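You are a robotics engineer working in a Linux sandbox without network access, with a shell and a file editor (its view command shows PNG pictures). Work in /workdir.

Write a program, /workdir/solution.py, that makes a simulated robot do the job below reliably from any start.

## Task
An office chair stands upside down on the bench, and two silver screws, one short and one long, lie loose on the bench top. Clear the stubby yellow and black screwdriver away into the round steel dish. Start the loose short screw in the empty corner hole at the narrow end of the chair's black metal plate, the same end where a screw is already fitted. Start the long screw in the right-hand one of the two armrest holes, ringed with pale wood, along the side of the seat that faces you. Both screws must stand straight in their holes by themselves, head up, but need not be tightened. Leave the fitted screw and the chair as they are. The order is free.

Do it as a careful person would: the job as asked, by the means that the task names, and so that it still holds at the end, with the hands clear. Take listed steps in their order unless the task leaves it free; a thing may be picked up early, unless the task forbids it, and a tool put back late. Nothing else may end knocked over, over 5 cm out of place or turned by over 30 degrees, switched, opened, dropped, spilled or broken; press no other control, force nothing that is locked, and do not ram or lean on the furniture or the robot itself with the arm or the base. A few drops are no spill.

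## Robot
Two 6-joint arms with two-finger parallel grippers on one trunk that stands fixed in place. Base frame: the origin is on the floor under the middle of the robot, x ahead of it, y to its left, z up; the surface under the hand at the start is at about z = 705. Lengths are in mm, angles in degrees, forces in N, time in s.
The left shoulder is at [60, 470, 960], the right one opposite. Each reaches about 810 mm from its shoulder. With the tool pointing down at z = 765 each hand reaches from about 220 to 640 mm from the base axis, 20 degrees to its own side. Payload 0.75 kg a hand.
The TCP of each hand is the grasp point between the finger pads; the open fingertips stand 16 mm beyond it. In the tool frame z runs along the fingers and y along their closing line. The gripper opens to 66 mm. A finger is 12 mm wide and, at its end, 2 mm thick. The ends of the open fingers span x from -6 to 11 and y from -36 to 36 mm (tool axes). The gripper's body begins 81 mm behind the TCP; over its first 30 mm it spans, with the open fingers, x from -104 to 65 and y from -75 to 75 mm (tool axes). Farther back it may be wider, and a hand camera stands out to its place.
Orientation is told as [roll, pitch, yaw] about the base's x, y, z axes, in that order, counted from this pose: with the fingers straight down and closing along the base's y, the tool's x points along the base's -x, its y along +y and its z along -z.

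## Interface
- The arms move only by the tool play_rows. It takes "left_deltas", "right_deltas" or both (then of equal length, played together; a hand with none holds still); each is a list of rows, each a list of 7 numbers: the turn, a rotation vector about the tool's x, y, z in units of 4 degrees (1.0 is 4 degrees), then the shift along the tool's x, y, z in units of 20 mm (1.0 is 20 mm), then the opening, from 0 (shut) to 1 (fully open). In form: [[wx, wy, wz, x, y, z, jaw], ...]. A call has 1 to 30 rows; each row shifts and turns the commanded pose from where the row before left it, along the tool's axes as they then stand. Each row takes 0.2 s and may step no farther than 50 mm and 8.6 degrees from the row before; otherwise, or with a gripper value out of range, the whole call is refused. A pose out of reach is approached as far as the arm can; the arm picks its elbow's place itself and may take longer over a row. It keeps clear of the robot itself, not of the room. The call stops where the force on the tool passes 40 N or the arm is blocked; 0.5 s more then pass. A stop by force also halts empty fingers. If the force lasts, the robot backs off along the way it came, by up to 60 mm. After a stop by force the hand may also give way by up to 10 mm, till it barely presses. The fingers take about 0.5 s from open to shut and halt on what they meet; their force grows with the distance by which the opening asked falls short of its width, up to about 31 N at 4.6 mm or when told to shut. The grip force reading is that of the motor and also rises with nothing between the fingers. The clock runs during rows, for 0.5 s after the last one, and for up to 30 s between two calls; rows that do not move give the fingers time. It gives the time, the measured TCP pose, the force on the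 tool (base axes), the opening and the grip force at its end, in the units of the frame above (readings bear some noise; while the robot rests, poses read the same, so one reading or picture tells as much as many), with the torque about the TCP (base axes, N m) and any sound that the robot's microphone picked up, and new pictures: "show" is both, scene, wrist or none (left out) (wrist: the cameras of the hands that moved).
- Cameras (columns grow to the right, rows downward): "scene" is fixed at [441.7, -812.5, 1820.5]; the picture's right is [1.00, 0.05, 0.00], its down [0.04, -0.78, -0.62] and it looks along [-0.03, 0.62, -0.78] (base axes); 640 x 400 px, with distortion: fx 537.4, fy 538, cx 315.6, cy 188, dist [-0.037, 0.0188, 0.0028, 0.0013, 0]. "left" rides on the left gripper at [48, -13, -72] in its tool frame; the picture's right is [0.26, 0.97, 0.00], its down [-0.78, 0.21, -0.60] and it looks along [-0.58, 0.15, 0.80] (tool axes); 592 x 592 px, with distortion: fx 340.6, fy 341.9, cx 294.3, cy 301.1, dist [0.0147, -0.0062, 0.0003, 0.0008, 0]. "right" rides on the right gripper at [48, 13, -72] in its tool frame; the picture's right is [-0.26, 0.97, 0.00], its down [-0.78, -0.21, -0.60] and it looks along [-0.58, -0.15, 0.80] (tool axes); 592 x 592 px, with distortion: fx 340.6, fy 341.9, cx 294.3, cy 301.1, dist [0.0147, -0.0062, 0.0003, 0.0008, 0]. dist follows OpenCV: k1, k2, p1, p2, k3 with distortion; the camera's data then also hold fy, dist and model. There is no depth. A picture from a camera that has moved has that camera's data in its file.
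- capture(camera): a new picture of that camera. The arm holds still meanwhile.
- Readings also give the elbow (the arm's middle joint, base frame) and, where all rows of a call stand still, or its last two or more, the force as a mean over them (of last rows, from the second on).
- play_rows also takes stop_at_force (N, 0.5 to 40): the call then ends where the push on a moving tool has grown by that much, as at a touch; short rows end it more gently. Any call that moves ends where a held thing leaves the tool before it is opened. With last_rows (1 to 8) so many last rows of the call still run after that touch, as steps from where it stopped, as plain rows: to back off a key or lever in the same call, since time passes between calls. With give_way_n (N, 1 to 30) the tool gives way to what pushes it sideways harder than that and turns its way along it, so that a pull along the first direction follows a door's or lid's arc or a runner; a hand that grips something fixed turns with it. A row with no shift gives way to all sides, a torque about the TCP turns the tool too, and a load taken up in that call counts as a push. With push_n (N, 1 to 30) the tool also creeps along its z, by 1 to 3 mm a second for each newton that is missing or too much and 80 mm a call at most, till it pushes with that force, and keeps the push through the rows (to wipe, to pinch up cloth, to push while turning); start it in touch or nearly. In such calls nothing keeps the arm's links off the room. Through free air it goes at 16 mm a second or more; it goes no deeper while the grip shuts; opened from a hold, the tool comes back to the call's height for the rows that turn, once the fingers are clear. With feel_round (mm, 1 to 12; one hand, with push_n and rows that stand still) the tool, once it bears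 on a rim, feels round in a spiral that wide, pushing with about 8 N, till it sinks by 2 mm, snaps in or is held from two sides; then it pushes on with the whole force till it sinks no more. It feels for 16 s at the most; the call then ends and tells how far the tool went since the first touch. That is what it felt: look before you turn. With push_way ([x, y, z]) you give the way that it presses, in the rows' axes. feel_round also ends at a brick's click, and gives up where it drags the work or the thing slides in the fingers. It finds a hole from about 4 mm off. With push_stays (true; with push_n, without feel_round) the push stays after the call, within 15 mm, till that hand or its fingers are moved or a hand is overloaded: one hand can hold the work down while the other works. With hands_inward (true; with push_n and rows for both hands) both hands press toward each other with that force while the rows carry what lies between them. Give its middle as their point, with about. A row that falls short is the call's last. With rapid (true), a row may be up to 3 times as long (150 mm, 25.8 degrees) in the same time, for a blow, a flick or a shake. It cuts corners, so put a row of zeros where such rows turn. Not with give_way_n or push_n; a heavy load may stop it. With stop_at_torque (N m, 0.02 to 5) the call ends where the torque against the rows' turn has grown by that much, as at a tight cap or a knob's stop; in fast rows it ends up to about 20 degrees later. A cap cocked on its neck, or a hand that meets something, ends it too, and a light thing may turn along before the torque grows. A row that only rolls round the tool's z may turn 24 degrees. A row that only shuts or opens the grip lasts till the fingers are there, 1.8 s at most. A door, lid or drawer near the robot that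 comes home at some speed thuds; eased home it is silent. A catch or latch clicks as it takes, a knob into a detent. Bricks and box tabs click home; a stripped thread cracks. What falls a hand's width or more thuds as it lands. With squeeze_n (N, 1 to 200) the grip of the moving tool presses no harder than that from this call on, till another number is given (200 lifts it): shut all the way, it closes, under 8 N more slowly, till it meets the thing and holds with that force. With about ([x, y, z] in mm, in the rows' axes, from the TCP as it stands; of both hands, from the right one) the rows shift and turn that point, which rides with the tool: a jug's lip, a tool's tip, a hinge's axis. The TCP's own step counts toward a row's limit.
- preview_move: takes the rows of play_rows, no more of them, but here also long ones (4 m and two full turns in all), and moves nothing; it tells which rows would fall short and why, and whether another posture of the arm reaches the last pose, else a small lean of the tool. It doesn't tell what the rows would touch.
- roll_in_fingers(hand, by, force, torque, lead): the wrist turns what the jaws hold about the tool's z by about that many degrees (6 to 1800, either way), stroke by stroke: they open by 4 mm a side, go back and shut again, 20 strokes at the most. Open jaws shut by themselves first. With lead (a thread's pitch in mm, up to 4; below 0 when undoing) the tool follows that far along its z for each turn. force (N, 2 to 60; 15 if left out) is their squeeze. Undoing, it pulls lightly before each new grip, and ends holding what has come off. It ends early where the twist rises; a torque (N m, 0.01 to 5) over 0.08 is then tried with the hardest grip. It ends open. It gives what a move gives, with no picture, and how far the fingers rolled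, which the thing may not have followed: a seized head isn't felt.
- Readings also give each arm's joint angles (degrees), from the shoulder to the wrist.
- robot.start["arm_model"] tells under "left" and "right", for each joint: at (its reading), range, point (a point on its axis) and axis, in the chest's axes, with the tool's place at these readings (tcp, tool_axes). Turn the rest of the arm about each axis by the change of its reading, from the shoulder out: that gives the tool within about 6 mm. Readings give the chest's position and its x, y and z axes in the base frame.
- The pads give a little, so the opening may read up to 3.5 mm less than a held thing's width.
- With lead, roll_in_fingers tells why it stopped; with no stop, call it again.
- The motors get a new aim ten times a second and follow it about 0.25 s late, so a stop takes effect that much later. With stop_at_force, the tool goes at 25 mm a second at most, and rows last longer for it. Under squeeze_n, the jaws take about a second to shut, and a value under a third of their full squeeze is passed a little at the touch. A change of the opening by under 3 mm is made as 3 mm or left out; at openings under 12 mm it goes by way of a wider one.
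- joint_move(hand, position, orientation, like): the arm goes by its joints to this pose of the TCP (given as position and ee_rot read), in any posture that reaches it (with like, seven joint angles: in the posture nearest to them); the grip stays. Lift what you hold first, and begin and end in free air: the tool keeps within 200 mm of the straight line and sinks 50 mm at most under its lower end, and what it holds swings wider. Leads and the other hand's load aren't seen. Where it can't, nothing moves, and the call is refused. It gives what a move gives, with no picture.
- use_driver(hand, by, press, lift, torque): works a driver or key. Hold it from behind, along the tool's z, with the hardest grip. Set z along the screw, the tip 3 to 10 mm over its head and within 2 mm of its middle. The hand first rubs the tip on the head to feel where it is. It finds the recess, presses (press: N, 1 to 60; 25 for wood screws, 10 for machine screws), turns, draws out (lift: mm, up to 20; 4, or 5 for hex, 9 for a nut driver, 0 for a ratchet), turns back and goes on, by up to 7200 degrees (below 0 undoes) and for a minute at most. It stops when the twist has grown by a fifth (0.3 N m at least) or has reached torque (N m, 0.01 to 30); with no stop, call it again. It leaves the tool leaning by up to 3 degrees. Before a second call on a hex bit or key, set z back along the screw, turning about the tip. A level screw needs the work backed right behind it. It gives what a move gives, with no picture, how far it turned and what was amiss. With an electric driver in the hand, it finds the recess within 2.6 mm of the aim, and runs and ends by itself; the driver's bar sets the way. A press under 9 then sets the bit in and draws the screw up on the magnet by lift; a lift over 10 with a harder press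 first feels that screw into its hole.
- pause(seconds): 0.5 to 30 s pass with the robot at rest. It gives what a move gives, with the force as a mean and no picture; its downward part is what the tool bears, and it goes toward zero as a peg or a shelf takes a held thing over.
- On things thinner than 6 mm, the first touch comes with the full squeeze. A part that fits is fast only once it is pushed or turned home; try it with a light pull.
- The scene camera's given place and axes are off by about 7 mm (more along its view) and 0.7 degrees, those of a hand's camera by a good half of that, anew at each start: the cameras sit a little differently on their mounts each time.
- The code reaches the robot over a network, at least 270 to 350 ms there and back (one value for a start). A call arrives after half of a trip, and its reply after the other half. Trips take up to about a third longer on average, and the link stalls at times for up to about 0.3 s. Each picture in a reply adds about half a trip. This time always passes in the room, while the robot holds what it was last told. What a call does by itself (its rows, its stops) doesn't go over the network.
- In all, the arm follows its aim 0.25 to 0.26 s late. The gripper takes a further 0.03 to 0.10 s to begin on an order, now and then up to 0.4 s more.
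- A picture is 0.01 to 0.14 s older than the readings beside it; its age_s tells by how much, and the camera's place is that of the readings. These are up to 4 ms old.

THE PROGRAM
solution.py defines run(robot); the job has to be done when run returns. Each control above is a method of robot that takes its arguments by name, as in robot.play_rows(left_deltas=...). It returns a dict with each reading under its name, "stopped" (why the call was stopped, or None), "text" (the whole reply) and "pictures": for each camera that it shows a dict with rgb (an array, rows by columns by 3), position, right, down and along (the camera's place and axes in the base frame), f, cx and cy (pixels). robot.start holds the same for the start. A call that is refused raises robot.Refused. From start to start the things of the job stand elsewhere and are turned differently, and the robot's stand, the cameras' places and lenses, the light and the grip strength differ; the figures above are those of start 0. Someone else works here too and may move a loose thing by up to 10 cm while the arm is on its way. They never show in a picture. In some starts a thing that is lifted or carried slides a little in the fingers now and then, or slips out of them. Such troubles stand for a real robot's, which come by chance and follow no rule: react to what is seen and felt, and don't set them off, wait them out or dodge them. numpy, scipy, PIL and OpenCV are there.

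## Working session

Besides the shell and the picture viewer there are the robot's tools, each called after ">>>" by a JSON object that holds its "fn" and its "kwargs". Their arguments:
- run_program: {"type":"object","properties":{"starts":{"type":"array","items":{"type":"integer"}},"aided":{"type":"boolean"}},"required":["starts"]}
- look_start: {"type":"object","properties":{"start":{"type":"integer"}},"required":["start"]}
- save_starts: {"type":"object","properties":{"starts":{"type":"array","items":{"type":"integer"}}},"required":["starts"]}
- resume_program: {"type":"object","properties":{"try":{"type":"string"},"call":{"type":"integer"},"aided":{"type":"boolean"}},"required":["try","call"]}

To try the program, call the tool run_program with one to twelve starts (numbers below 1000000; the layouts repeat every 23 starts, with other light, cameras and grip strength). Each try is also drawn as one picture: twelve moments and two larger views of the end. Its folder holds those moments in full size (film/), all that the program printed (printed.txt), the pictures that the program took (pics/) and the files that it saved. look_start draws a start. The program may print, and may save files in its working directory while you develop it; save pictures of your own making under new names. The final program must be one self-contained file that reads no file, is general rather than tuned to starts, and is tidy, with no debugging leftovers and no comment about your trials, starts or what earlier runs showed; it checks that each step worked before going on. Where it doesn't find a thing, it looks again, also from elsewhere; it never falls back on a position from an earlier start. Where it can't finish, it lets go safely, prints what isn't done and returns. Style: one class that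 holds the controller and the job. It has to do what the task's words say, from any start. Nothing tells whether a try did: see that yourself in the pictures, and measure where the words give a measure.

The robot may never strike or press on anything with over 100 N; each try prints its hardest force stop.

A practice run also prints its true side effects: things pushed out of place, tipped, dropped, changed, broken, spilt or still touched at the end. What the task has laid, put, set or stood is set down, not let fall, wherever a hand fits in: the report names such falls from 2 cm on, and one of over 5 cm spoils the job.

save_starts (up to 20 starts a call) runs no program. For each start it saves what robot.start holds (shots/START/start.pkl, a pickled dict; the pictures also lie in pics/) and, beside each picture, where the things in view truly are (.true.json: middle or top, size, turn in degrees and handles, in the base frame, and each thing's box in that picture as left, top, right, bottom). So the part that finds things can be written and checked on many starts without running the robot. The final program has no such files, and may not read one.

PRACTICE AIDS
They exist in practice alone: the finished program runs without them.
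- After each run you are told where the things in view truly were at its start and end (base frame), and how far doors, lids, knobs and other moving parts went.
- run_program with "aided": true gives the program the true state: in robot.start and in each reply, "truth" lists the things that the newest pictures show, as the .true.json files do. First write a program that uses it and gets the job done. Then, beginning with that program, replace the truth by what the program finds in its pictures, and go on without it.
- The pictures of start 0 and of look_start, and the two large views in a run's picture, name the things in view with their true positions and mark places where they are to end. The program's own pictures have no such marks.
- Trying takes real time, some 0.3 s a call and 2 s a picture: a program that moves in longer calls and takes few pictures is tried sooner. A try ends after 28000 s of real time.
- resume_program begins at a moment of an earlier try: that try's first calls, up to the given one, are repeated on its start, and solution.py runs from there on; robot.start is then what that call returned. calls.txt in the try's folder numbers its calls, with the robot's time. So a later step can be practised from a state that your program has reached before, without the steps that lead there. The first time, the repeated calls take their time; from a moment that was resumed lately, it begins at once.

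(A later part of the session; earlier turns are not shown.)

```bash
cd /workdir; ls; wc -l parts/*.py; cp -r parts parts_v64; cat parts/00_head.py parts/10_kin.py parts/20_motion.py
```

```text
__pycache__
cand0.pkl
cand1.pkl
core.py
crop.py
dev
dj.py
dv.py
dx.py
e1.py
e2.py
ed.py
fing.pkl
full.py
holes.pkl
hovers.pkl
insp.pkl
insp2.pkl
insp3.pkl
insp3_out.pkl
job.py
lg.sh
lib.py
lying.pkl
lying_res.pkl
m.png
m2.png
m_left.png
m_right.png
m_scene.png
mk.sh
mont.py
o.png
o.txt
ov.sh
parts
parts_v1
parts_v46
parts_v55
parts_v59
parts_v60
parts_v63
parts_watch
pics
plot.py
rel.py
rl.sh
rs.sh
runs
shots
si.sh
si2.sh
slim.py
sm.sh
solution.py
start0
strips.pkl
t0.py
t1.py
t10.py
t100.py
t101.py
t102.py
t11.py
t12.py
t13.py
t14.py
t15.py
t16.py
t17.py
t18.py
t19.py
t2.py
t20.py
t21.py
t22.py
t23.py
t24.py
t25.py
t26.py
t27.py
t28.py
t29.py
t3.py
t30.py
t31.py
t32.py
t33.py
t34.py
t35.py
t36.py
t4.py
t40.py
t41.py
t42.py
t43.py
t44.py
t45.py
t46.py
t47.py
t5.py
t50.py
t51.py
t52.py
t53.py
t54.py
t55.py
t56.py
t57.py
t58.py
t59.py
t6.py
t60.py
t61.py
t62.py
t63.py
t64.py
t65.py
t66.py
t67.py
t68.py
t69.py
t7.py
t70.py
t71.py
t72.py
t73.py
t74.py
t75.py
t76.py
t77.py
t78.py
t79.py
t8.py
t80.py
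t81.py
t82.py
t9.py
t90.py
t91.py
t92.py
t93.py
t94.py
t95.py
t96.py
t97.py
t98.py
t99.py
tab.py
tr.py
v.png
v2.png
v534.png
v651.png
x_rel.py
x_watch.py
  163 parts/00_head.py
   62 parts/10_kin.py
  114 parts/20_motion.py
  136 parts/30_plan.py
  122 parts/40_cam.py
  296 parts/50_find.py
  278 parts/60_steps.py
  261 parts/70_screws.py
 1432 total
"""Puts the stubby screwdriver into the dish and starts two screws in an upturned office chair.

Lengths are in mm and angles in degrees. A pose is a place and a matrix whose columns are the tool's axes.
"""
from itertools import product
from types import SimpleNamespace as Record

import cv2
import numpy as np
from scipy import ndimage
from scipy.optimize import least_squares
from scipy.spatial.transform import Rotation

HANDS = ('left', 'right')
OTHER = {'left': 'right', 'right': 'left'}
JOINTS = [0, 1, 3, 4, 5, 6]                  # the readings that belong to real joints
UP = np.array([0., 0., 1.])
TOOL_DOWN = np.diag([-1., 1., -1.])          # the tool's axes at roll = pitch = yaw = 0
FULL_OPENING = 66.
SLAB_FRONT, SLAB_TOP = 165., 835.            # the plate that carries the robot's shoulders
BENCH_HEIGHT = 705.                          # as told; measured before anything is touched
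HEADROOM = 45.                               # kept over the bench and the seat while travelling
LEVEL_DOUBT = 12.                            # how far from its expected height a top may be felt
FINE_STEP = .8                               # by which a held screw is lowered
RISE = 85.                                   # from how high a hand comes straight down on its work

# Balls that cover a hand, as x, y, z (tool axes) and radius.
HAND_BALLS = np.array([[0, 0, -150, 42], [0, 45, -97, 30], [0, -45, -97, 30], [30, 0, -97, 35], [-40, 0, -105, 35],
                       [-78, 0, -92, 36], [48, 0, -72, 22], [0, 28, -55, 24], [0, -28, -55, 24], [0, 0, -15, 18]], float)
# Corners of a finger, with y counted from its pad.
FINGER = np.array([[-2, 0, 16], [9, 0, 16], [-2, 2, 16], [9, 2, 16], [-10, 0, -60], [29, 0, -50], [30, 36, -50], [-10, 36, -60]])
FINGER_END = FINGER[:2].mean(0)

# The chair's build, in its own axes: the origin is the foot of its column on the upturned face of the seat,
# x runs across the seat away from the robot and y toward the plate's narrow end.
SEAT_THICKNESS = 80.
SEAT_MIDDLE, SEAT_HALF_SIDE, SEAT_CORNER, SEAT_TAPER = np.array([0, 25.]), np.array([242, 235.]), 80., .065
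ARMREST_HOLES = np.array([[-190, -38, 0], [-172, 92, 0], [178, 88, 0], [190, -38, 0.]])    # the near right one first
PLATE_HOLE = np.array([-59, 107, 3.])
BLACK_SPOTS = np.array([[-20, -30, 0], [-15, 10, 0], [20, -60, 0], [-60, -90, 0], [-252, -90, 0], [-243, 20, 0.]])
CLOTH_SPOTS = np.array([[-90, 0, 0], [-130, 90, 0], [-150, -130, 0], [0, -155, 0], [-150, 25, 0.]])
HANDY_SPOTS = np.array(list(product((-150, -130, -110), (0, 25, 50, 75), [0.])))    # bare cloth to lay a screw on
# Rods that cover its housing, knob and column, and one leg of the star with its castor: both ends and a radius.
CHAIR_RODS = np.array([[0, -50, 10, 0, 45, 10, 42], [0, -64, 22, 0, -82, 90, 32], [0, 0, 0, 0, 0, 330, 30.]])
LEG_RODS = np.array([[0, 0, 305, 300, 0, 343, 12], [295, 0, 360, 295, 0, 392, 22.]])
LEG_BERTH = 18.                              # added to the legs' radii, as their place is known only roughly

SCREW_LENGTHS = {'short screw': 26., 'long screw': 34.}
HOLES = {'short screw': PLATE_HOLE, 'long screw': ARMREST_HOLES[0]}
PLATE_THICKNESS, SLOT_RADIUS, SLOT_STRETCH = 3., 4., 3.
BORE_RADIUS, NUT_RADIUS, BORE_DEPTH, BORE_TURN = 3.6, 5., 5., -12.
HOLE_GRAIN = .2                              # of the maps on which the holes are looked for
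SLANT = 34.                                  # a screw is taken with the fingers leaning this far toward its tip
MOST_SLOPE = 3.                              # a held screw is set down only if it is this near to upright
MOST_SWING = 14.                             # a screw that has swung this far in the fingers is taken anew
REST_LEAN = 2.4                              # by this much a screw is drawn toward a corner of its hole
MOST_LEAN = 8.                               # a screw that leans by more than this is started anew
DRAG = 3.5                                   # by this much a screw's head tips away from the hand as it is drawn out of its hole
TIME_ALLOWED = 7000.                         # seconds, after which nothing more is begun
# Where a screw's tip is tried, as offsets from the hole's seen middle: away from the camera, and sideways.
# None stands for a touch beside the hole.
AIMS = [None, (-.3, 0), (-1, 0), (.3, 0), None, (-.3, 0), (-.3, .6), (-.3, -.6), (-1.5, 0), (1, 0), (-.9, -.5), (.3, .5)]
SHANK_RADIUS, HEAD_RADIUS, HEAD_HEIGHT = 3., 6.5, 4.
HANDLE_RADIUS, BELLY = 15.5, 20.             # the screwdriver's handle is thickest this far behind its middle
DISH_RADIUS, DISH_HEIGHT, FLOOR_RADIUS, DISH_FLOOR = 69., 26., 56.5, 5.

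# Postures to look round from: the wrist's place, and the tool's azimuth, tilt and roll.
OUTLOOKS = [((140, 210, 1240), 50, 10), ((140, 210, 1240), 22, 12), ((140, 210, 1240), -5, 8), ((200, 210, 1120), 20, 10, -40),
            ((190, 210, 1020), 10, 35, -90), ((190, 210, 1020), 25, 40)]
MORE_OUTLOOKS = [((150, 300, 1240), 40, 12), ((150, 130, 1240), 5, 12), ((150, 130, 1240), 65, 12), ((180, 210, 1100), -15, 20)]


def unit(v):
    v = np.asarray(v, float)
    return v / np.linalg.norm(v, axis=-1, keepdims=True)


def length(v):
    return np.linalg.norm(v, axis=-1)


def wrap(angle):
    return (np.asarray(angle) + 180) % 360 - 180


def bearing(v):
    v = np.asarray(v)
    return np.degrees(np.arctan2(v[..., 1], v[..., 0]))


def rotation(vector):
    return Rotation.from_rotvec(vector, degrees=True).as_matrix()


def rotation_vector(matrix):
    return Rotation.from_matrix(matrix).as_rotvec(degrees=True)


def about_x(angle):
    return rotation(np.multiply.outer(angle, [1., 0., 0.]))


def about_y(angle):
    return rotation(np.multiply.outer(angle, [0., 1., 0.]))


def about_z(angle):
    return rotation(np.multiply.outer(angle, UP))


def heading(angle):
    return about_z(angle)[..., 0]


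def leaning(azimuth, tilt, roll=0.):
    """Tool axes for fingers that lean from straight down toward an azimuth; at roll 0 the camera trails."""
    return about_z(azimuth) @ about_y(180 - np.asarray(tilt)) @ about_z(roll)


def combinations(*choices):
    """One array per list of choices, together holding every combination."""
    return np.array(list(product(*choices)), float).T


def disc_mean(picture, outer, inner=0.):
    """The mean round every pixel over a disc or a ring; the radii are in pixels."""
    distance = np.hypot(*np.ogrid[-int(outer) - 1:int(outer) + 2, -int(outer) - 1:int(outer) + 2])
    weights = np.clip(outer + .5 - distance, 0, 1) * (np.clip(distance - inner + .5, 0, 1) if inner else 1)
    return cv2.filter2D(picture, -1, weights / weights.sum())


def peak(scores):
    return np.unravel_index(np.argmax(scores), scores.shape)


def sample(picture, spots):
    """A picture's values at (column, row) spots, blended between its pixels."""
    return ndimage.map_coordinates(picture, [spots[..., 1], spots[..., 0]], order=1, mode='nearest')


class ChairJob:
    """The controller of both arms, and the job."""

    def __init__(self, robot):
        self.robot = robot
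        self.random = np.random.default_rng(0)
        self.sift = cv2.SIFT_create(1200, contrastThreshold=.015)
        self.arms = {hand: self.build_arm(hand) for hand in HANDS}
        self.views, self.matches = [], []
        self.bench = BENCH_HEIGHT
        self.chair = self.bare_bench = None
        self.last_seen = {}                  # where the loose things were, by name
        self.holes = {}
        self.obstacles = {}                  # upright cylinders to keep clear of, by name: the middle of the top and a radius
        self.taken_from = None               # the pose in which the thing in the hand was picked up
        self.touched = False                 # whether a hand has come down on anything
        self.take_readings(robot.start)
        for hand, arm in self.arms.items():
            picture = robot.start['pictures'][hand]
            place, axes = self.pose(hand)
            arm.camera_place = (picture['position'] - place) @ axes
            arm.camera_axes = rotation(rotation_vector(axes.T @ np.c_[picture['right'], picture['down'], picture['along']]))

    # ------------------------------------------------------------------ kinematics

    def build_arm(self, hand):
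        start = self.robot.start
        model = start['arm_model'][hand]
        points = np.array(model['point'])
        upper = points[3] - points[1]
        azimuth = -np.sign(points[1, 1]) * model['at'][0]
        return Record(sign=-np.sign(points[1, 1]), shoulder=start['chest position'] + points[1],
                      upper=length(upper), fore=length(points[5] - points[3]), hand=length(model['tcp'] - points[5]),
                      bend=np.degrees(np.arctan2(upper @ heading(azimuth), upper[2])) - model['at'][1],
                      limits=np.array(model['range'])[JOINTS].T,
                      errors=np.zeros(12),            # of the six joint readings, the camera's place and its axes
                      command=np.array(start[hand + '_joint angles'])[JOINTS] - [0, .5, 0, 0, 0, 0],
                      setbacks=np.zeros((0, 6)),      # postures in which something has failed
                      jaw=1., joints=None)

    def chain(self, hand, joints):
        """Elbow, wrist, TCP and tool axes for one or many sets of joint angles."""
        arm, q = self.arms[hand], np.asarray(joints, float).T
        plane = about_z(arm.sign * q[0])
        elbow = arm.shoulder + (plane @ about_y(q[1] + arm.bend))[..., 2] * arm.upper
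        forearm = plane @ about_y(q[1] + q[2])
        wrist = elbow + forearm[..., 2] * arm.fore
        axes = forearm @ about_z(arm.sign * q[3]) @ about_y(q[4]) @ about_z(arm.sign * q[5])
        return elbow, wrist, wrist + axes[..., 2] * arm.hand, axes

    def joints_for(self, hand, place, axes):
        """Joint angles for one or many poses; a pose out of reach gives a stretched elbow."""
        arm = self.arms[hand]
        wrist = place - axes[..., 2] * arm.hand - arm.shoulder
        span, a, b = length(wrist), arm.upper, arm.fore
        elbow, rise, inner = np.degrees(np.arccos(np.clip(
            [(span ** 2 - a * a - b * b) / (2 * a * b), wrist[..., 2] / span, (span ** 2 + a * a - b * b) / (2 * a * span)],
            -1, 1)))
        rest = (about_z(bearing(wrist)) @ about_y(rise - inner + elbow)).swapaxes(-1, -2) @ axes
        return np.stack([arm.sign * bearing(wrist), rise - inner - arm.bend, elbow + arm.bend,
                         arm.sign * bearing(rest[..., 2]), np.degrees(np.arccos(np.clip(rest[..., 2, 2], -1, 1))),
                         arm.sign * bearing(rest[..., 2, :] * [-1, 1, 0])], axis=-1)

    def take_readings(self, reply):
        """Keeps a reply; the joint angles are refined by the pose, which is told more finely."""
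        self.reply = reply
        for hand, arm in self.arms.items():
            told = np.array(reply[hand + '_joint angles'])[JOINTS]
            axes = Rotation.from_euler('xyz', reply[hand + '_ee_rot'], degrees=True).as_matrix() @ TOOL_DOWN
            fine = self.joints_for(hand, np.array(reply[hand + '_position']), axes)
            arm.joints = fine if np.abs(fine - told).max() < .5 else told

    def joints(self, hand):
        return self.arms[hand].joints + self.arms[hand].errors[:6]

    def pose(self, hand):
        return self.chain(hand, self.joints(hand))[2:]

    def where(self, hand, point):
        place, axes = self.pose(hand)
        return place + axes @ point

    def width(self, hand):
        return self.reply[hand + '_width']

    # ------------------------------------------------------------------ moving

    def play(self, hand, rows, **options):
        """Plays rows of any number; tells whether all of them ran."""
        for first in range(0, len(rows), 30):
            self.take_readings(self.robot.play_rows(**{hand + '_deltas': rows[first:first + 30]}, **options))
            if self.reply['stopped']:
                self.arms[hand].command = self.arms[hand].joints
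                return False
        return True

    def still_row(self, hand):
        return [0.] * 6 + [self.arms[hand].jaw]

    def rows_between(self, hand, start, goal):
        """The rows that take the command straight from one posture to another."""
        (place, next_place), (axes, next_axes) = self.chain(hand, np.array([start, goal]))[2:]
        turn, shift = rotation_vector(axes.T @ next_axes), next_place - place
        count = int(max(length(shift) / 48, length(turn) / 8.4)) + 1
        return [np.r_[turn / count / 4, shift @ axes @ rotation(turn * part / count) / count / 20, self.arms[hand].jaw].tolist()
                for part in range(count)]

    def slack(self, hand, joints):
        """How far the command has to be behind or ahead of each joint before friction and weight let it move."""
        reach = length((self.chain(hand, joints)[1] - self.arms[hand].shoulder)[:2])
        return np.array([-.15, -1.3 - reach / 700, -.5, -.1, -.3, -.1]), np.array([.15, .5, .4, .1, .2, .1])

    def follow(self, hand, path):
        """Moves through a list of joint angles, leading each joint by its slack; tells whether the arm arrived."""
        arm = self.arms[hand]
        begin = last = arm.joints
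        lead, rows = arm.command - arm.joints, []
        for joints in np.asarray(path) - arm.errors[:6]:
            behind, ahead = self.slack(hand, joints)
            command = last + lead
            lead = np.where(joints - last > .03, ahead, np.where(joints - last < -.03, behind, lead))
            rows += self.rows_between(hand, command, joints + lead)
            last = joints
        if not self.play(hand, rows + [self.still_row(hand)]):
            return False
        left_over = np.clip(last + lead - arm.joints, *self.slack(hand, arm.joints))
        arm.command = arm.joints + np.where(np.abs(arm.joints - begin) > .2, lead, left_over)
        places, axes = self.chain(hand, np.array([arm.joints, last]))[2:]
        return length(places[0] - places[1]) < 30 and length(rotation_vector(axes[0].T @ axes[1])) < 6

    def line_to(self, hand, place, axes=None, step=20.):
        """Moves straight to a pose, by so many mm a row."""
        start, start_axes = self.pose(hand)
        turn = np.zeros(3) if axes is None else rotation_vector(start_axes.T @ axes)
        count = int(max(length(place - start) / step, length(turn) / 5)) + 1
        parts = np.arange(1, count + 1)[:, None] / count
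        path = self.joints_for(hand, start + (place - start) * parts, start_axes @ rotation(turn * parts))
        return self.follow(hand, path)

    def nudge(self, hand, offset, point, slacken=False):
        """Moves a point of the tool a little, sideways by the wrist and up or down by the shoulder; the other joints go slack.

        The arm ignores a very small change of its aim, so the rows go by way of a slightly higher one.
        """
        arm, fine = self.arms[hand], np.eye(6)[[1, 3, 4, 5]] / 100
        places, axes = self.chain(hand, self.joints(hand) + np.r_[np.zeros((1, 6)), fine])[2:]
        shifts = (places + axes @ point)[1:] - self.where(hand, point)
        effect = np.c_[shifts[1:, :2], rotation_vector(axes[2:] @ axes[0].T) / 10]
        behind, ahead = arm.joints + self.slack(hand, arm.joints)
        aim = np.r_[arm.command[0], behind[1] if offset[2] > 0 else max(arm.command[1], ahead[1] - .3), arm.command[2:]]
        if slacken:
            aim[[0, 2]] = arm.joints[[0, 2]]
        aim += np.r_[offset[2] / shifts[0, 2], np.linalg.lstsq(effect.T, np.r_[offset[:2], 0, 0, 0])[0]] @ fine
        higher = aim + 3 / shifts[0, 2] * fine[0]
        rows = self.rows_between(hand, arm.command, higher) + self.rows_between(hand, higher, aim)
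        arm.command = aim
        return self.play(hand, rows)

    def lift(self, hand, height):
        return self.line_to(hand, self.pose(hand)[0] + height * UP, step=12)

    def sink(self, hand, place, doubt, point, leeway, step, press=5.):
        """Lowers a point of the tool on a place till the tool bears on something, at most by the doubt under the place.

        Every new aim shakes the hand a little, so none is given while the shoulder is creeping down of itself and
        the point is bound to land within the leeway. Returns where the point has come to rest, or None if stopped.
        """
        arm, heights, lowest, pressed, self.touched = self.arms[hand], [np.inf] * 2, np.inf, 0., True
        for count in range(90):
            spot = self.where(hand, point)
            reach = spot - arm.shoulder
            height, way = spot[2] - place[2], np.cross(np.cross(UP, reach), reach)
            heights.append(height)
            if not lowest - .3 < height < lowest + .8:
                lowest, pressed = height, 0.
            strain = np.radians(arm.command - arm.joints - self.slack(hand, arm.joints)[1])[1] * length(reach)
            if height < -doubt or max(pressed, strain - 4) > (press if height < doubt else 8):
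                break
            miss = (place - spot + way * height / way[2])[:2]
            astray = height > 1 and length(miss) > leeway + height / 20 and pressed < 1.5
            down = step * (height > 5 or heights[-3] - height < step / 2)
            pressed += down
            if not (astray or down):
                self.play(hand, [self.still_row(hand)])
            elif not self.nudge(hand, np.r_[.8 * miss * astray, -down], point, count == 0):
                return None
        return self.where(hand, point)

    def come_down(self, hand, place, axes, doubt, point=np.zeros(3), leeway=1., step=1.5):
        """Goes to just above a place, and sinks from there."""
        arrived = self.line_to(hand, place + (doubt + 5) * UP - axes @ point, axes, step=10)
        return self.sink(hand, place, doubt, point, leeway, step) if arrived else None

    def set_jaws(self, hand, opening, squeeze=200):
        """Opens or shuts the fingers, with no more than the squeeze; returns the opening at which they have come to rest."""
        self.arms[hand].jaw = float(opening / FULL_OPENING)
        self.play(hand, [self.still_row(hand)] * 4, squeeze_n=squeeze)
        return self.width(hand)
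```

```bash
cd /workdir; cat parts/30_plan.py parts/40_cam.py
```

```text
    # ------------------------------------------------------------------ keeping clear

    def balls(self, hand, joints):
        """Middles and radii of balls that cover the arm, for one or many sets of joint angles."""
        arm, q = self.arms[hand], np.asarray(joints).T
        elbow, wrist, place, axes = self.chain(hand, joints)
        corner = arm.shoulder + (about_z(arm.sign * q[0]) @ about_y(q[1]))[..., 2] * 285
        middles = [arm.shoulder + (corner - arm.shoulder) * part for part in (.45, .6, .75, .88, 1)]
        middles += [elbow + (wrist - elbow) * part for part in np.linspace(0, 1, 8)]
        middles += [place + axes @ ball[:3] for ball in HAND_BALLS]
        return np.stack(middles, axis=-2), np.r_[[28] * 3, 36, 42, 50, 36, [28] * 3, [38] * 3, HAND_BALLS[:, 3]]

    def fit(self, hand, joints):
        """Whether postures lie within the joints' ranges, with the elbow and the wrist not stretched out."""
        low, high = self.arms[hand].limits
        return ((joints > low + 4) & (joints < high - 4)).all(-1) & (np.abs(joints[..., 2] - 103) < 60) & (joints[..., 4] > 12)

    def clearance(self, hand, joints, headroom=0.):
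        """The least distance from the arm to the room and to the robot, whose other arm is parked.

        The bench and the seat count as higher by the headroom, for what lies on them and what the hand holds.
        """
        points, radii = self.balls(hand, joints)
        x, z = points[..., 0], points[..., 2]
        others, other_radii = self.balls(OTHER[hand], self.parked(OTHER[hand]))
        gaps = [z - self.bench - headroom, np.hypot(np.maximum(x - SLAB_FRONT, 0), np.maximum(z - SLAB_TOP, 0)) - 20,
                length(points[..., :2]) - 45, (length(points[..., None, :] - others) - other_radii).min(-1) - 10,
                self.chair_distance(points, headroom)]
        gaps += [np.hypot(np.maximum(length(points[..., :2] - top[:2]) - radius, 0), np.maximum(z - top[2], 0))
                 for top, radius in self.obstacles.values()]
        return np.where(self.fit(hand, joints), (np.min(gaps, axis=0) - radii).min(-1), -100)

    def chair_distance(self, points, headroom=0.):
        """The distance to the chair; as long as it hasn't been found, to wherever it could be."""
        if self.chair is None:
            x, z = points[..., 0], points[..., 2] - self.bench
            return np.minimum(np.maximum(290 - x, 375 - z), np.minimum(430 - x, z - 130))
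        local = (points - self.chair.place) @ self.chair.axes
        flat = local[..., :2] - SEAT_MIDDLE
        beside = length(np.maximum(np.abs(flat) + flat[..., 1:] * [SEAT_TAPER, 0] - SEAT_HALF_SIDE + SEAT_CORNER, 0)) - SEAT_CORNER
        above = local[..., 2] - headroom
        seat = np.where(beside < 0, above, np.hypot(beside, np.maximum(above, 0)))
        starts, runs = self.chair.rods[:, :3], self.chair.rods[:, 3:6] - self.chair.rods[:, :3]
        offsets = local[..., None, :] - starts
        parts = np.clip((offsets * runs).sum(-1) / (runs * runs).sum(-1), 0, 1)
        radii = self.chair.rods[:, 6] + self.chair.berth * (np.arange(len(runs)) >= len(CHAIR_RODS))
        return np.minimum(seat, (length(offsets - parts[..., None] * runs) - radii).min(-1))

    def way_is_free(self, hand, start, goal, margin):
        count = int(np.abs((goal - start) * [3, 3, 2.5, 1.2, 1.2, .8]).max() / 5) + 2
        return self.clearance(hand, np.linspace(start, goal, count)[1:], HEADROOM).min() >= margin

    def route(self, hand, goal, margin):
        """Postures that lead to the goal by free straight moves of the joints, or None."""
        start = self.joints(hand)
        margin = min(margin, self.clearance(hand, np.array([start, goal]), HEADROOM).min() - 1)
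        if self.way_is_free(hand, start, goal, margin):
            return [goal]
        between = start + (goal - start) * self.random.random((2000, 6))
        between[::2, 1:3] += (self.parked(hand)[1:3] - between[::2, 1:3]) * self.random.random((1000, 1))
        stops = self.random.normal(between, self.random.uniform(.1, 1.2, (2000, 1)) * [20, 25, 25, 40, 30, 40])
        stops = stops[self.clearance(hand, stops, HEADROOM) > margin + 3]
        from_start, to_goal = [], []
        for stop in stops[np.argsort(self.effort(stops - start) + self.effort(stops - goal))][:400]:
            leaves, arrives = self.way_is_free(hand, start, stop, margin), self.way_is_free(hand, stop, goal, margin)
            if leaves and arrives:
                return [stop, goal]
            from_start += [stop] * bool(leaves)
            to_goal += [stop] * bool(arrives)
        for first, second in sorted(product(from_start[:30], to_goal[:30]), key=lambda two: self.effort(two[0] - two[1])):
            if self.way_is_free(hand, first, second, margin):
                return [first, second, goal]
        return None

    @staticmethod
    def effort(change):
        return length(change * [2, 2, 2, 1, 1, .6])

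    def travel(self, hand, goal):
        """Parks the other arm and moves this one to a posture; tells whether it arrived."""
        return self.park(OTHER[hand]) and self.go_round(hand, goal)

    def go_round(self, hand, goal):
        """Moves to a posture round all that is in the way."""
        stops = self.route(hand, goal, 20) or self.route(hand, goal, 10)
        if stops is None:
            return False
        path = [self.joints(hand)]
        for stop in stops:
            count = int(np.abs((stop - path[-1]) / [3, 3, 4, 6, 6, 7]).max()) + 2
            path += list(np.linspace(path[-1], stop, count)[1:]) + [stop]
        return self.follow(hand, path[1:])

    def drawn_back(self, hand, wrist, azimuth, tilt, roll=0.):
        """The posture with the wrist at a place on its own side; azimuth and roll count toward the other arm."""
        arm = self.arms[hand]
        axes = leaning(arm.sign * azimuth, tilt, arm.sign * roll)
        return self.joints_for(hand, np.multiply(wrist, [1, -arm.sign, 1]) + axes[:, 2] * arm.hand, axes)

    def parked(self, hand):
        return self.drawn_back(hand, (110, 300, 1230), 75, 0)

    def is_parked(self, hand):
        return np.abs(self.joints(hand) - self.parked(hand)).max() < 5

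    def park(self, hand):
        return self.is_parked(hand) or self.go_round(hand, self.parked(hand))

    def rate(self, hand, places, axes, rise):
        """How awkward poses are to which the hand comes down by the rise: infinitely, if out of reach or too near something."""
        work, entry = self.joints_for(hand, places, axes), self.joints_for(hand, places + rise * UP, axes)
        fit = self.fit(hand, work) & self.fit(hand, entry) & (np.abs(work - entry).max(-1) < 70)
        room = np.zeros(len(work))
        if fit.any():
            room[fit] = np.minimum(self.clearance(hand, work[fit]) + 8, self.clearance(hand, entry[fit], HEADROOM))
        cost = np.maximum(65 - work[:, 2], 0) / 8 + np.maximum(30 - work[:, 4], 0) / 8 + np.maximum(30 - room, 0) / 6
        cost += 2.5 * (np.abs(entry[:, None] - self.arms[hand].setbacks).max(-1) < 20).sum(-1)
        return np.where(room > 13, cost, np.inf)

    def note_setback(self, plan):
        """Makes the postures near one in which something has failed count as more awkward."""
        self.arms[plan.hand].setbacks = np.vstack([self.arms[plan.hand].setbacks, plan.entry])

    def choose(self, hand, places, axes, cost, rise=RISE):
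        """The best of many poses that the hand can get to, with the posture from which it comes down; None if there is none."""
        best = Record(cost=np.inf)
        for some in np.array_split(np.argsort(cost), len(cost) // 600 + 1):
            if cost[some].min(initial=np.inf) >= best.cost:
                break
            total = cost[some] + self.rate(hand, places[some], axes[some], rise)
            if total.min() < best.cost:
                index = some[total.argmin()]
                best = Record(hand=hand, place=places[index], axes=axes[index], cost=total.min(),
                              entry=self.joints_for(hand, places[index] + rise * UP, axes[index]))
        return best if np.isfinite(best.cost) else None

    # ------------------------------------------------------------------ pictures and self-calibration

    def photograph(self, hand):
        self.play(hand, [self.still_row(hand)], show='wrist')
        return self.view_from(hand, self.reply['pictures'][hand])

    def view_from(self, hand, picture):
        lens = np.array([[picture['f'], 0, picture['cx']], [0, picture['fy'], picture['cy']], [0, 0, 1]])
        colours = np.float32(picture['rgb'])
        return Record(hand=hand, joints=self.arms[hand].joints, width=self.width(hand), rgb=picture['rgb'],
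                      shade=np.log(cv2.GaussianBlur(colours[..., 0], (0, 0), .6) + 25),
                      warmth=np.log(cv2.GaussianBlur(colours, (0, 0), .9) + 12) @ np.float32([2.5, .4, -2.5]),
                      lens=lens, distortion=np.array(picture['dist'], float))

    def camera(self, hand, joints, errors=None):
        """The place and axes of a hand's camera at these joint readings."""
        arm = self.arms[hand]
        errors = arm.errors if errors is None else errors
        place, axes = self.chain(hand, joints + errors[:6])[2:]
        return place + axes @ (arm.camera_place + errors[6:9]), axes @ rotation(errors[9:]) @ arm.camera_axes

    def pixels(self, view, points):
        """Where points of the room lie in a picture; far outside it if they are behind the camera."""
        place, axes = self.camera(view.hand, view.joints)
        local = (points - place) @ axes
        x, y = np.moveaxis(np.clip(local[..., :2] / np.maximum(local[..., 2:], 1e-3), -5, 5), -1, 0)
        k1, k2, p1, p2 = view.distortion[:4]
        square = np.minimum(x * x + y * y, 2)
        gain = 1 + k1 * square + k2 * square ** 2
        bent = np.stack([x * gain + 2 * p1 * x * y + p2 * (square + 2 * x * x),
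                         y * gain + 2 * p2 * x * y + p1 * (square + 2 * y * y)], axis=-1)
        return bent * np.diag(view.lens)[:2] + view.lens[:2, 2]

    def free_sight(self, view, margin):
        """A mask of the pixels that the hand's own fingers don't hide."""
        mask = np.ones(view.rgb.shape[:2], np.uint8)
        place, axes = self.chain(view.hand, view.joints + self.arms[view.hand].errors[:6])[2:]
        for side in (-1, 1):
            corners = (FINGER + [0, view.width / 2, 0]) * [1, side, 1]
            outline = cv2.convexHull(self.pixels(view, place + corners @ axes.T).astype(np.int32))
            cv2.fillPoly(mask, [outline], 0)
            cv2.polylines(mask, [outline], True, 0, 2 * margin + 1)
        return mask

    def from_above(self, view, middle, reach, grain):
        """A picture redrawn as a map of the level square round a point, and a mask of what it really shows."""
        points = self.grid(middle, reach, grain)
        spots = self.pixels(view, points).astype(np.float32)
        seen = cv2.remap(self.free_sight(view, 5), spots, None, cv2.INTER_NEAREST)
        return cv2.remap(view.rgb, spots, None, cv2.INTER_LINEAR, borderMode=cv2.BORDER_REPLICATE).astype(np.float32), seen > 0

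    def mosaic(self, views, middle, reach, grain):
        """The points of a level square, and their colour as most pictures show it, with 1 for a middling grey."""
        points = self.grid(middle, reach, grain)
        layers = []
        for view in views:
            picture, seen = self.from_above(view, middle, reach, grain)
            seen &= unit(self.camera(view.hand, view.joints)[0] - points)[..., 2] > .3
            grey = np.percentile(view.rgb[self.free_sight(view, 5) > 0], 30, axis=0) + 5
            layers.append(np.where(seen[..., None], (picture + 5) / np.float32(grey), np.inf))
        layers = np.sort(layers, axis=0)
        count = np.isfinite(layers).sum(0, keepdims=True)
        halves = [np.take_along_axis(layers, np.maximum(index, 0), 0)[0] for index in ((count - 1) // 2, count // 2)]
        return points, np.where(count[0] > 0, np.mean(halves, axis=0), 1)

    @staticmethod
    def grid(middle, reach, grain):
        steps = np.arange(-round(reach / grain), round(reach / grain) + 1) * grain
        return middle + np.stack(np.broadcast_arrays(steps[:, None], steps, 0), axis=-1)

    def remember(self, view):
        """Adds a picture to those that calibrate the arms, with the spots that it shares with earlier ones."""
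        grey = cv2.GaussianBlur(cv2.cvtColor(view.rgb, cv2.COLOR_RGB2GRAY), (0, 0), .8)
        spots, looks = self.sift.detectAndCompute(cv2.createCLAHE(3, (4, 4)).apply(grey), self.free_sight(view, 25))
        if len(spots) < 20:
            return view
        flat = cv2.undistortPoints(np.array([[spot.pt] for spot in spots]), view.lens, view.distortion)[:, 0]
        view.rays = np.c_[flat, np.ones(len(flat))]
        view.looks = np.sqrt(looks / looks.sum(1, keepdims=True))
        for index, earlier in enumerate(self.views):
            likeness = view.looks @ earlier.looks.T
            here, there = np.arange(len(likeness)), likeness.argmax(1)
            second, best = np.partition(likeness, -2)[:, -2:].T
            good = (likeness.argmax(0)[there] == here) & (1 - best < .64 * (1 - second))
            good &= length(view.rays - earlier.rays[there]) > .01
            if good.sum() >= 12:
                one, two = view.rays[good], earlier.rays[there[good]]
                agree = cv2.findEssentialMat(one[:, :2], two[:, :2], np.eye(3), cv2.RANSAC, .999, .004)[1]
                if agree is not None and agree.sum() >= 10:
                    kept = self.random.permutation(np.flatnonzero(agree))[:60]
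                    self.matches += [(len(self.views), index, *one[k], *two[k]) for k in kept]
        self.views.append(view)
        return view

    def match_rays(self, errors):
        """Origins and directions of the two rays of every shared spot, for these errors of both arms."""
        places, axes = np.zeros((len(self.views), 3)), np.zeros((len(self.views), 3, 3))
        for hand, arm_errors in zip(HANDS, errors.reshape(2, 12)):
            own = [index for index, view in enumerate(self.views) if view.hand == hand]
            places[own], axes[own] = self.camera(hand, np.array([self.views[k].joints for k in own]), arm_errors)
        table = self.match_table
        return [(places[index], unit(np.einsum('nij,nj->ni', axes[index], rays)))
                for index, rays in ((table[:, 0].astype(int), table[:, 2:5]), (table[:, 1].astype(int), table[:, 5:]))]

    def calibrate(self):
        """Finds the errors of the joint readings and camera mounts that make the rays to each shared spot meet."""
        self.match_table = np.array(self.matches)
        expected = np.tile([.7, .7, .7, 1.5, 2.5, 1.5, 5, 5, 5, .4, .4, .4], 2)

        def misses(errors, tolerance):
            (place, one), (other_place, two) = self.match_rays(errors)
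            base = unit(other_place - place)
            normal = np.cross(base, one)
            miss = 340 * (normal * two).sum(1) / np.hypot(length(normal), length(np.cross(base, two)) + 1e-3)
            return np.r_[np.sign(miss) * np.sqrt(np.log1p((miss / tolerance) ** 2)), errors / expected]

        errors = np.concatenate([arm.errors for arm in self.arms.values()])
        for tolerance in (1,) if errors.any() else (20, 4, 1):
            errors = least_squares(misses, errors, x_scale=expected, args=(tolerance,), ftol=1e-5, max_nfev=25).x
        for arm, arm_errors in zip(self.arms.values(), errors.reshape(2, 12)):
            arm.errors = arm_errors
```

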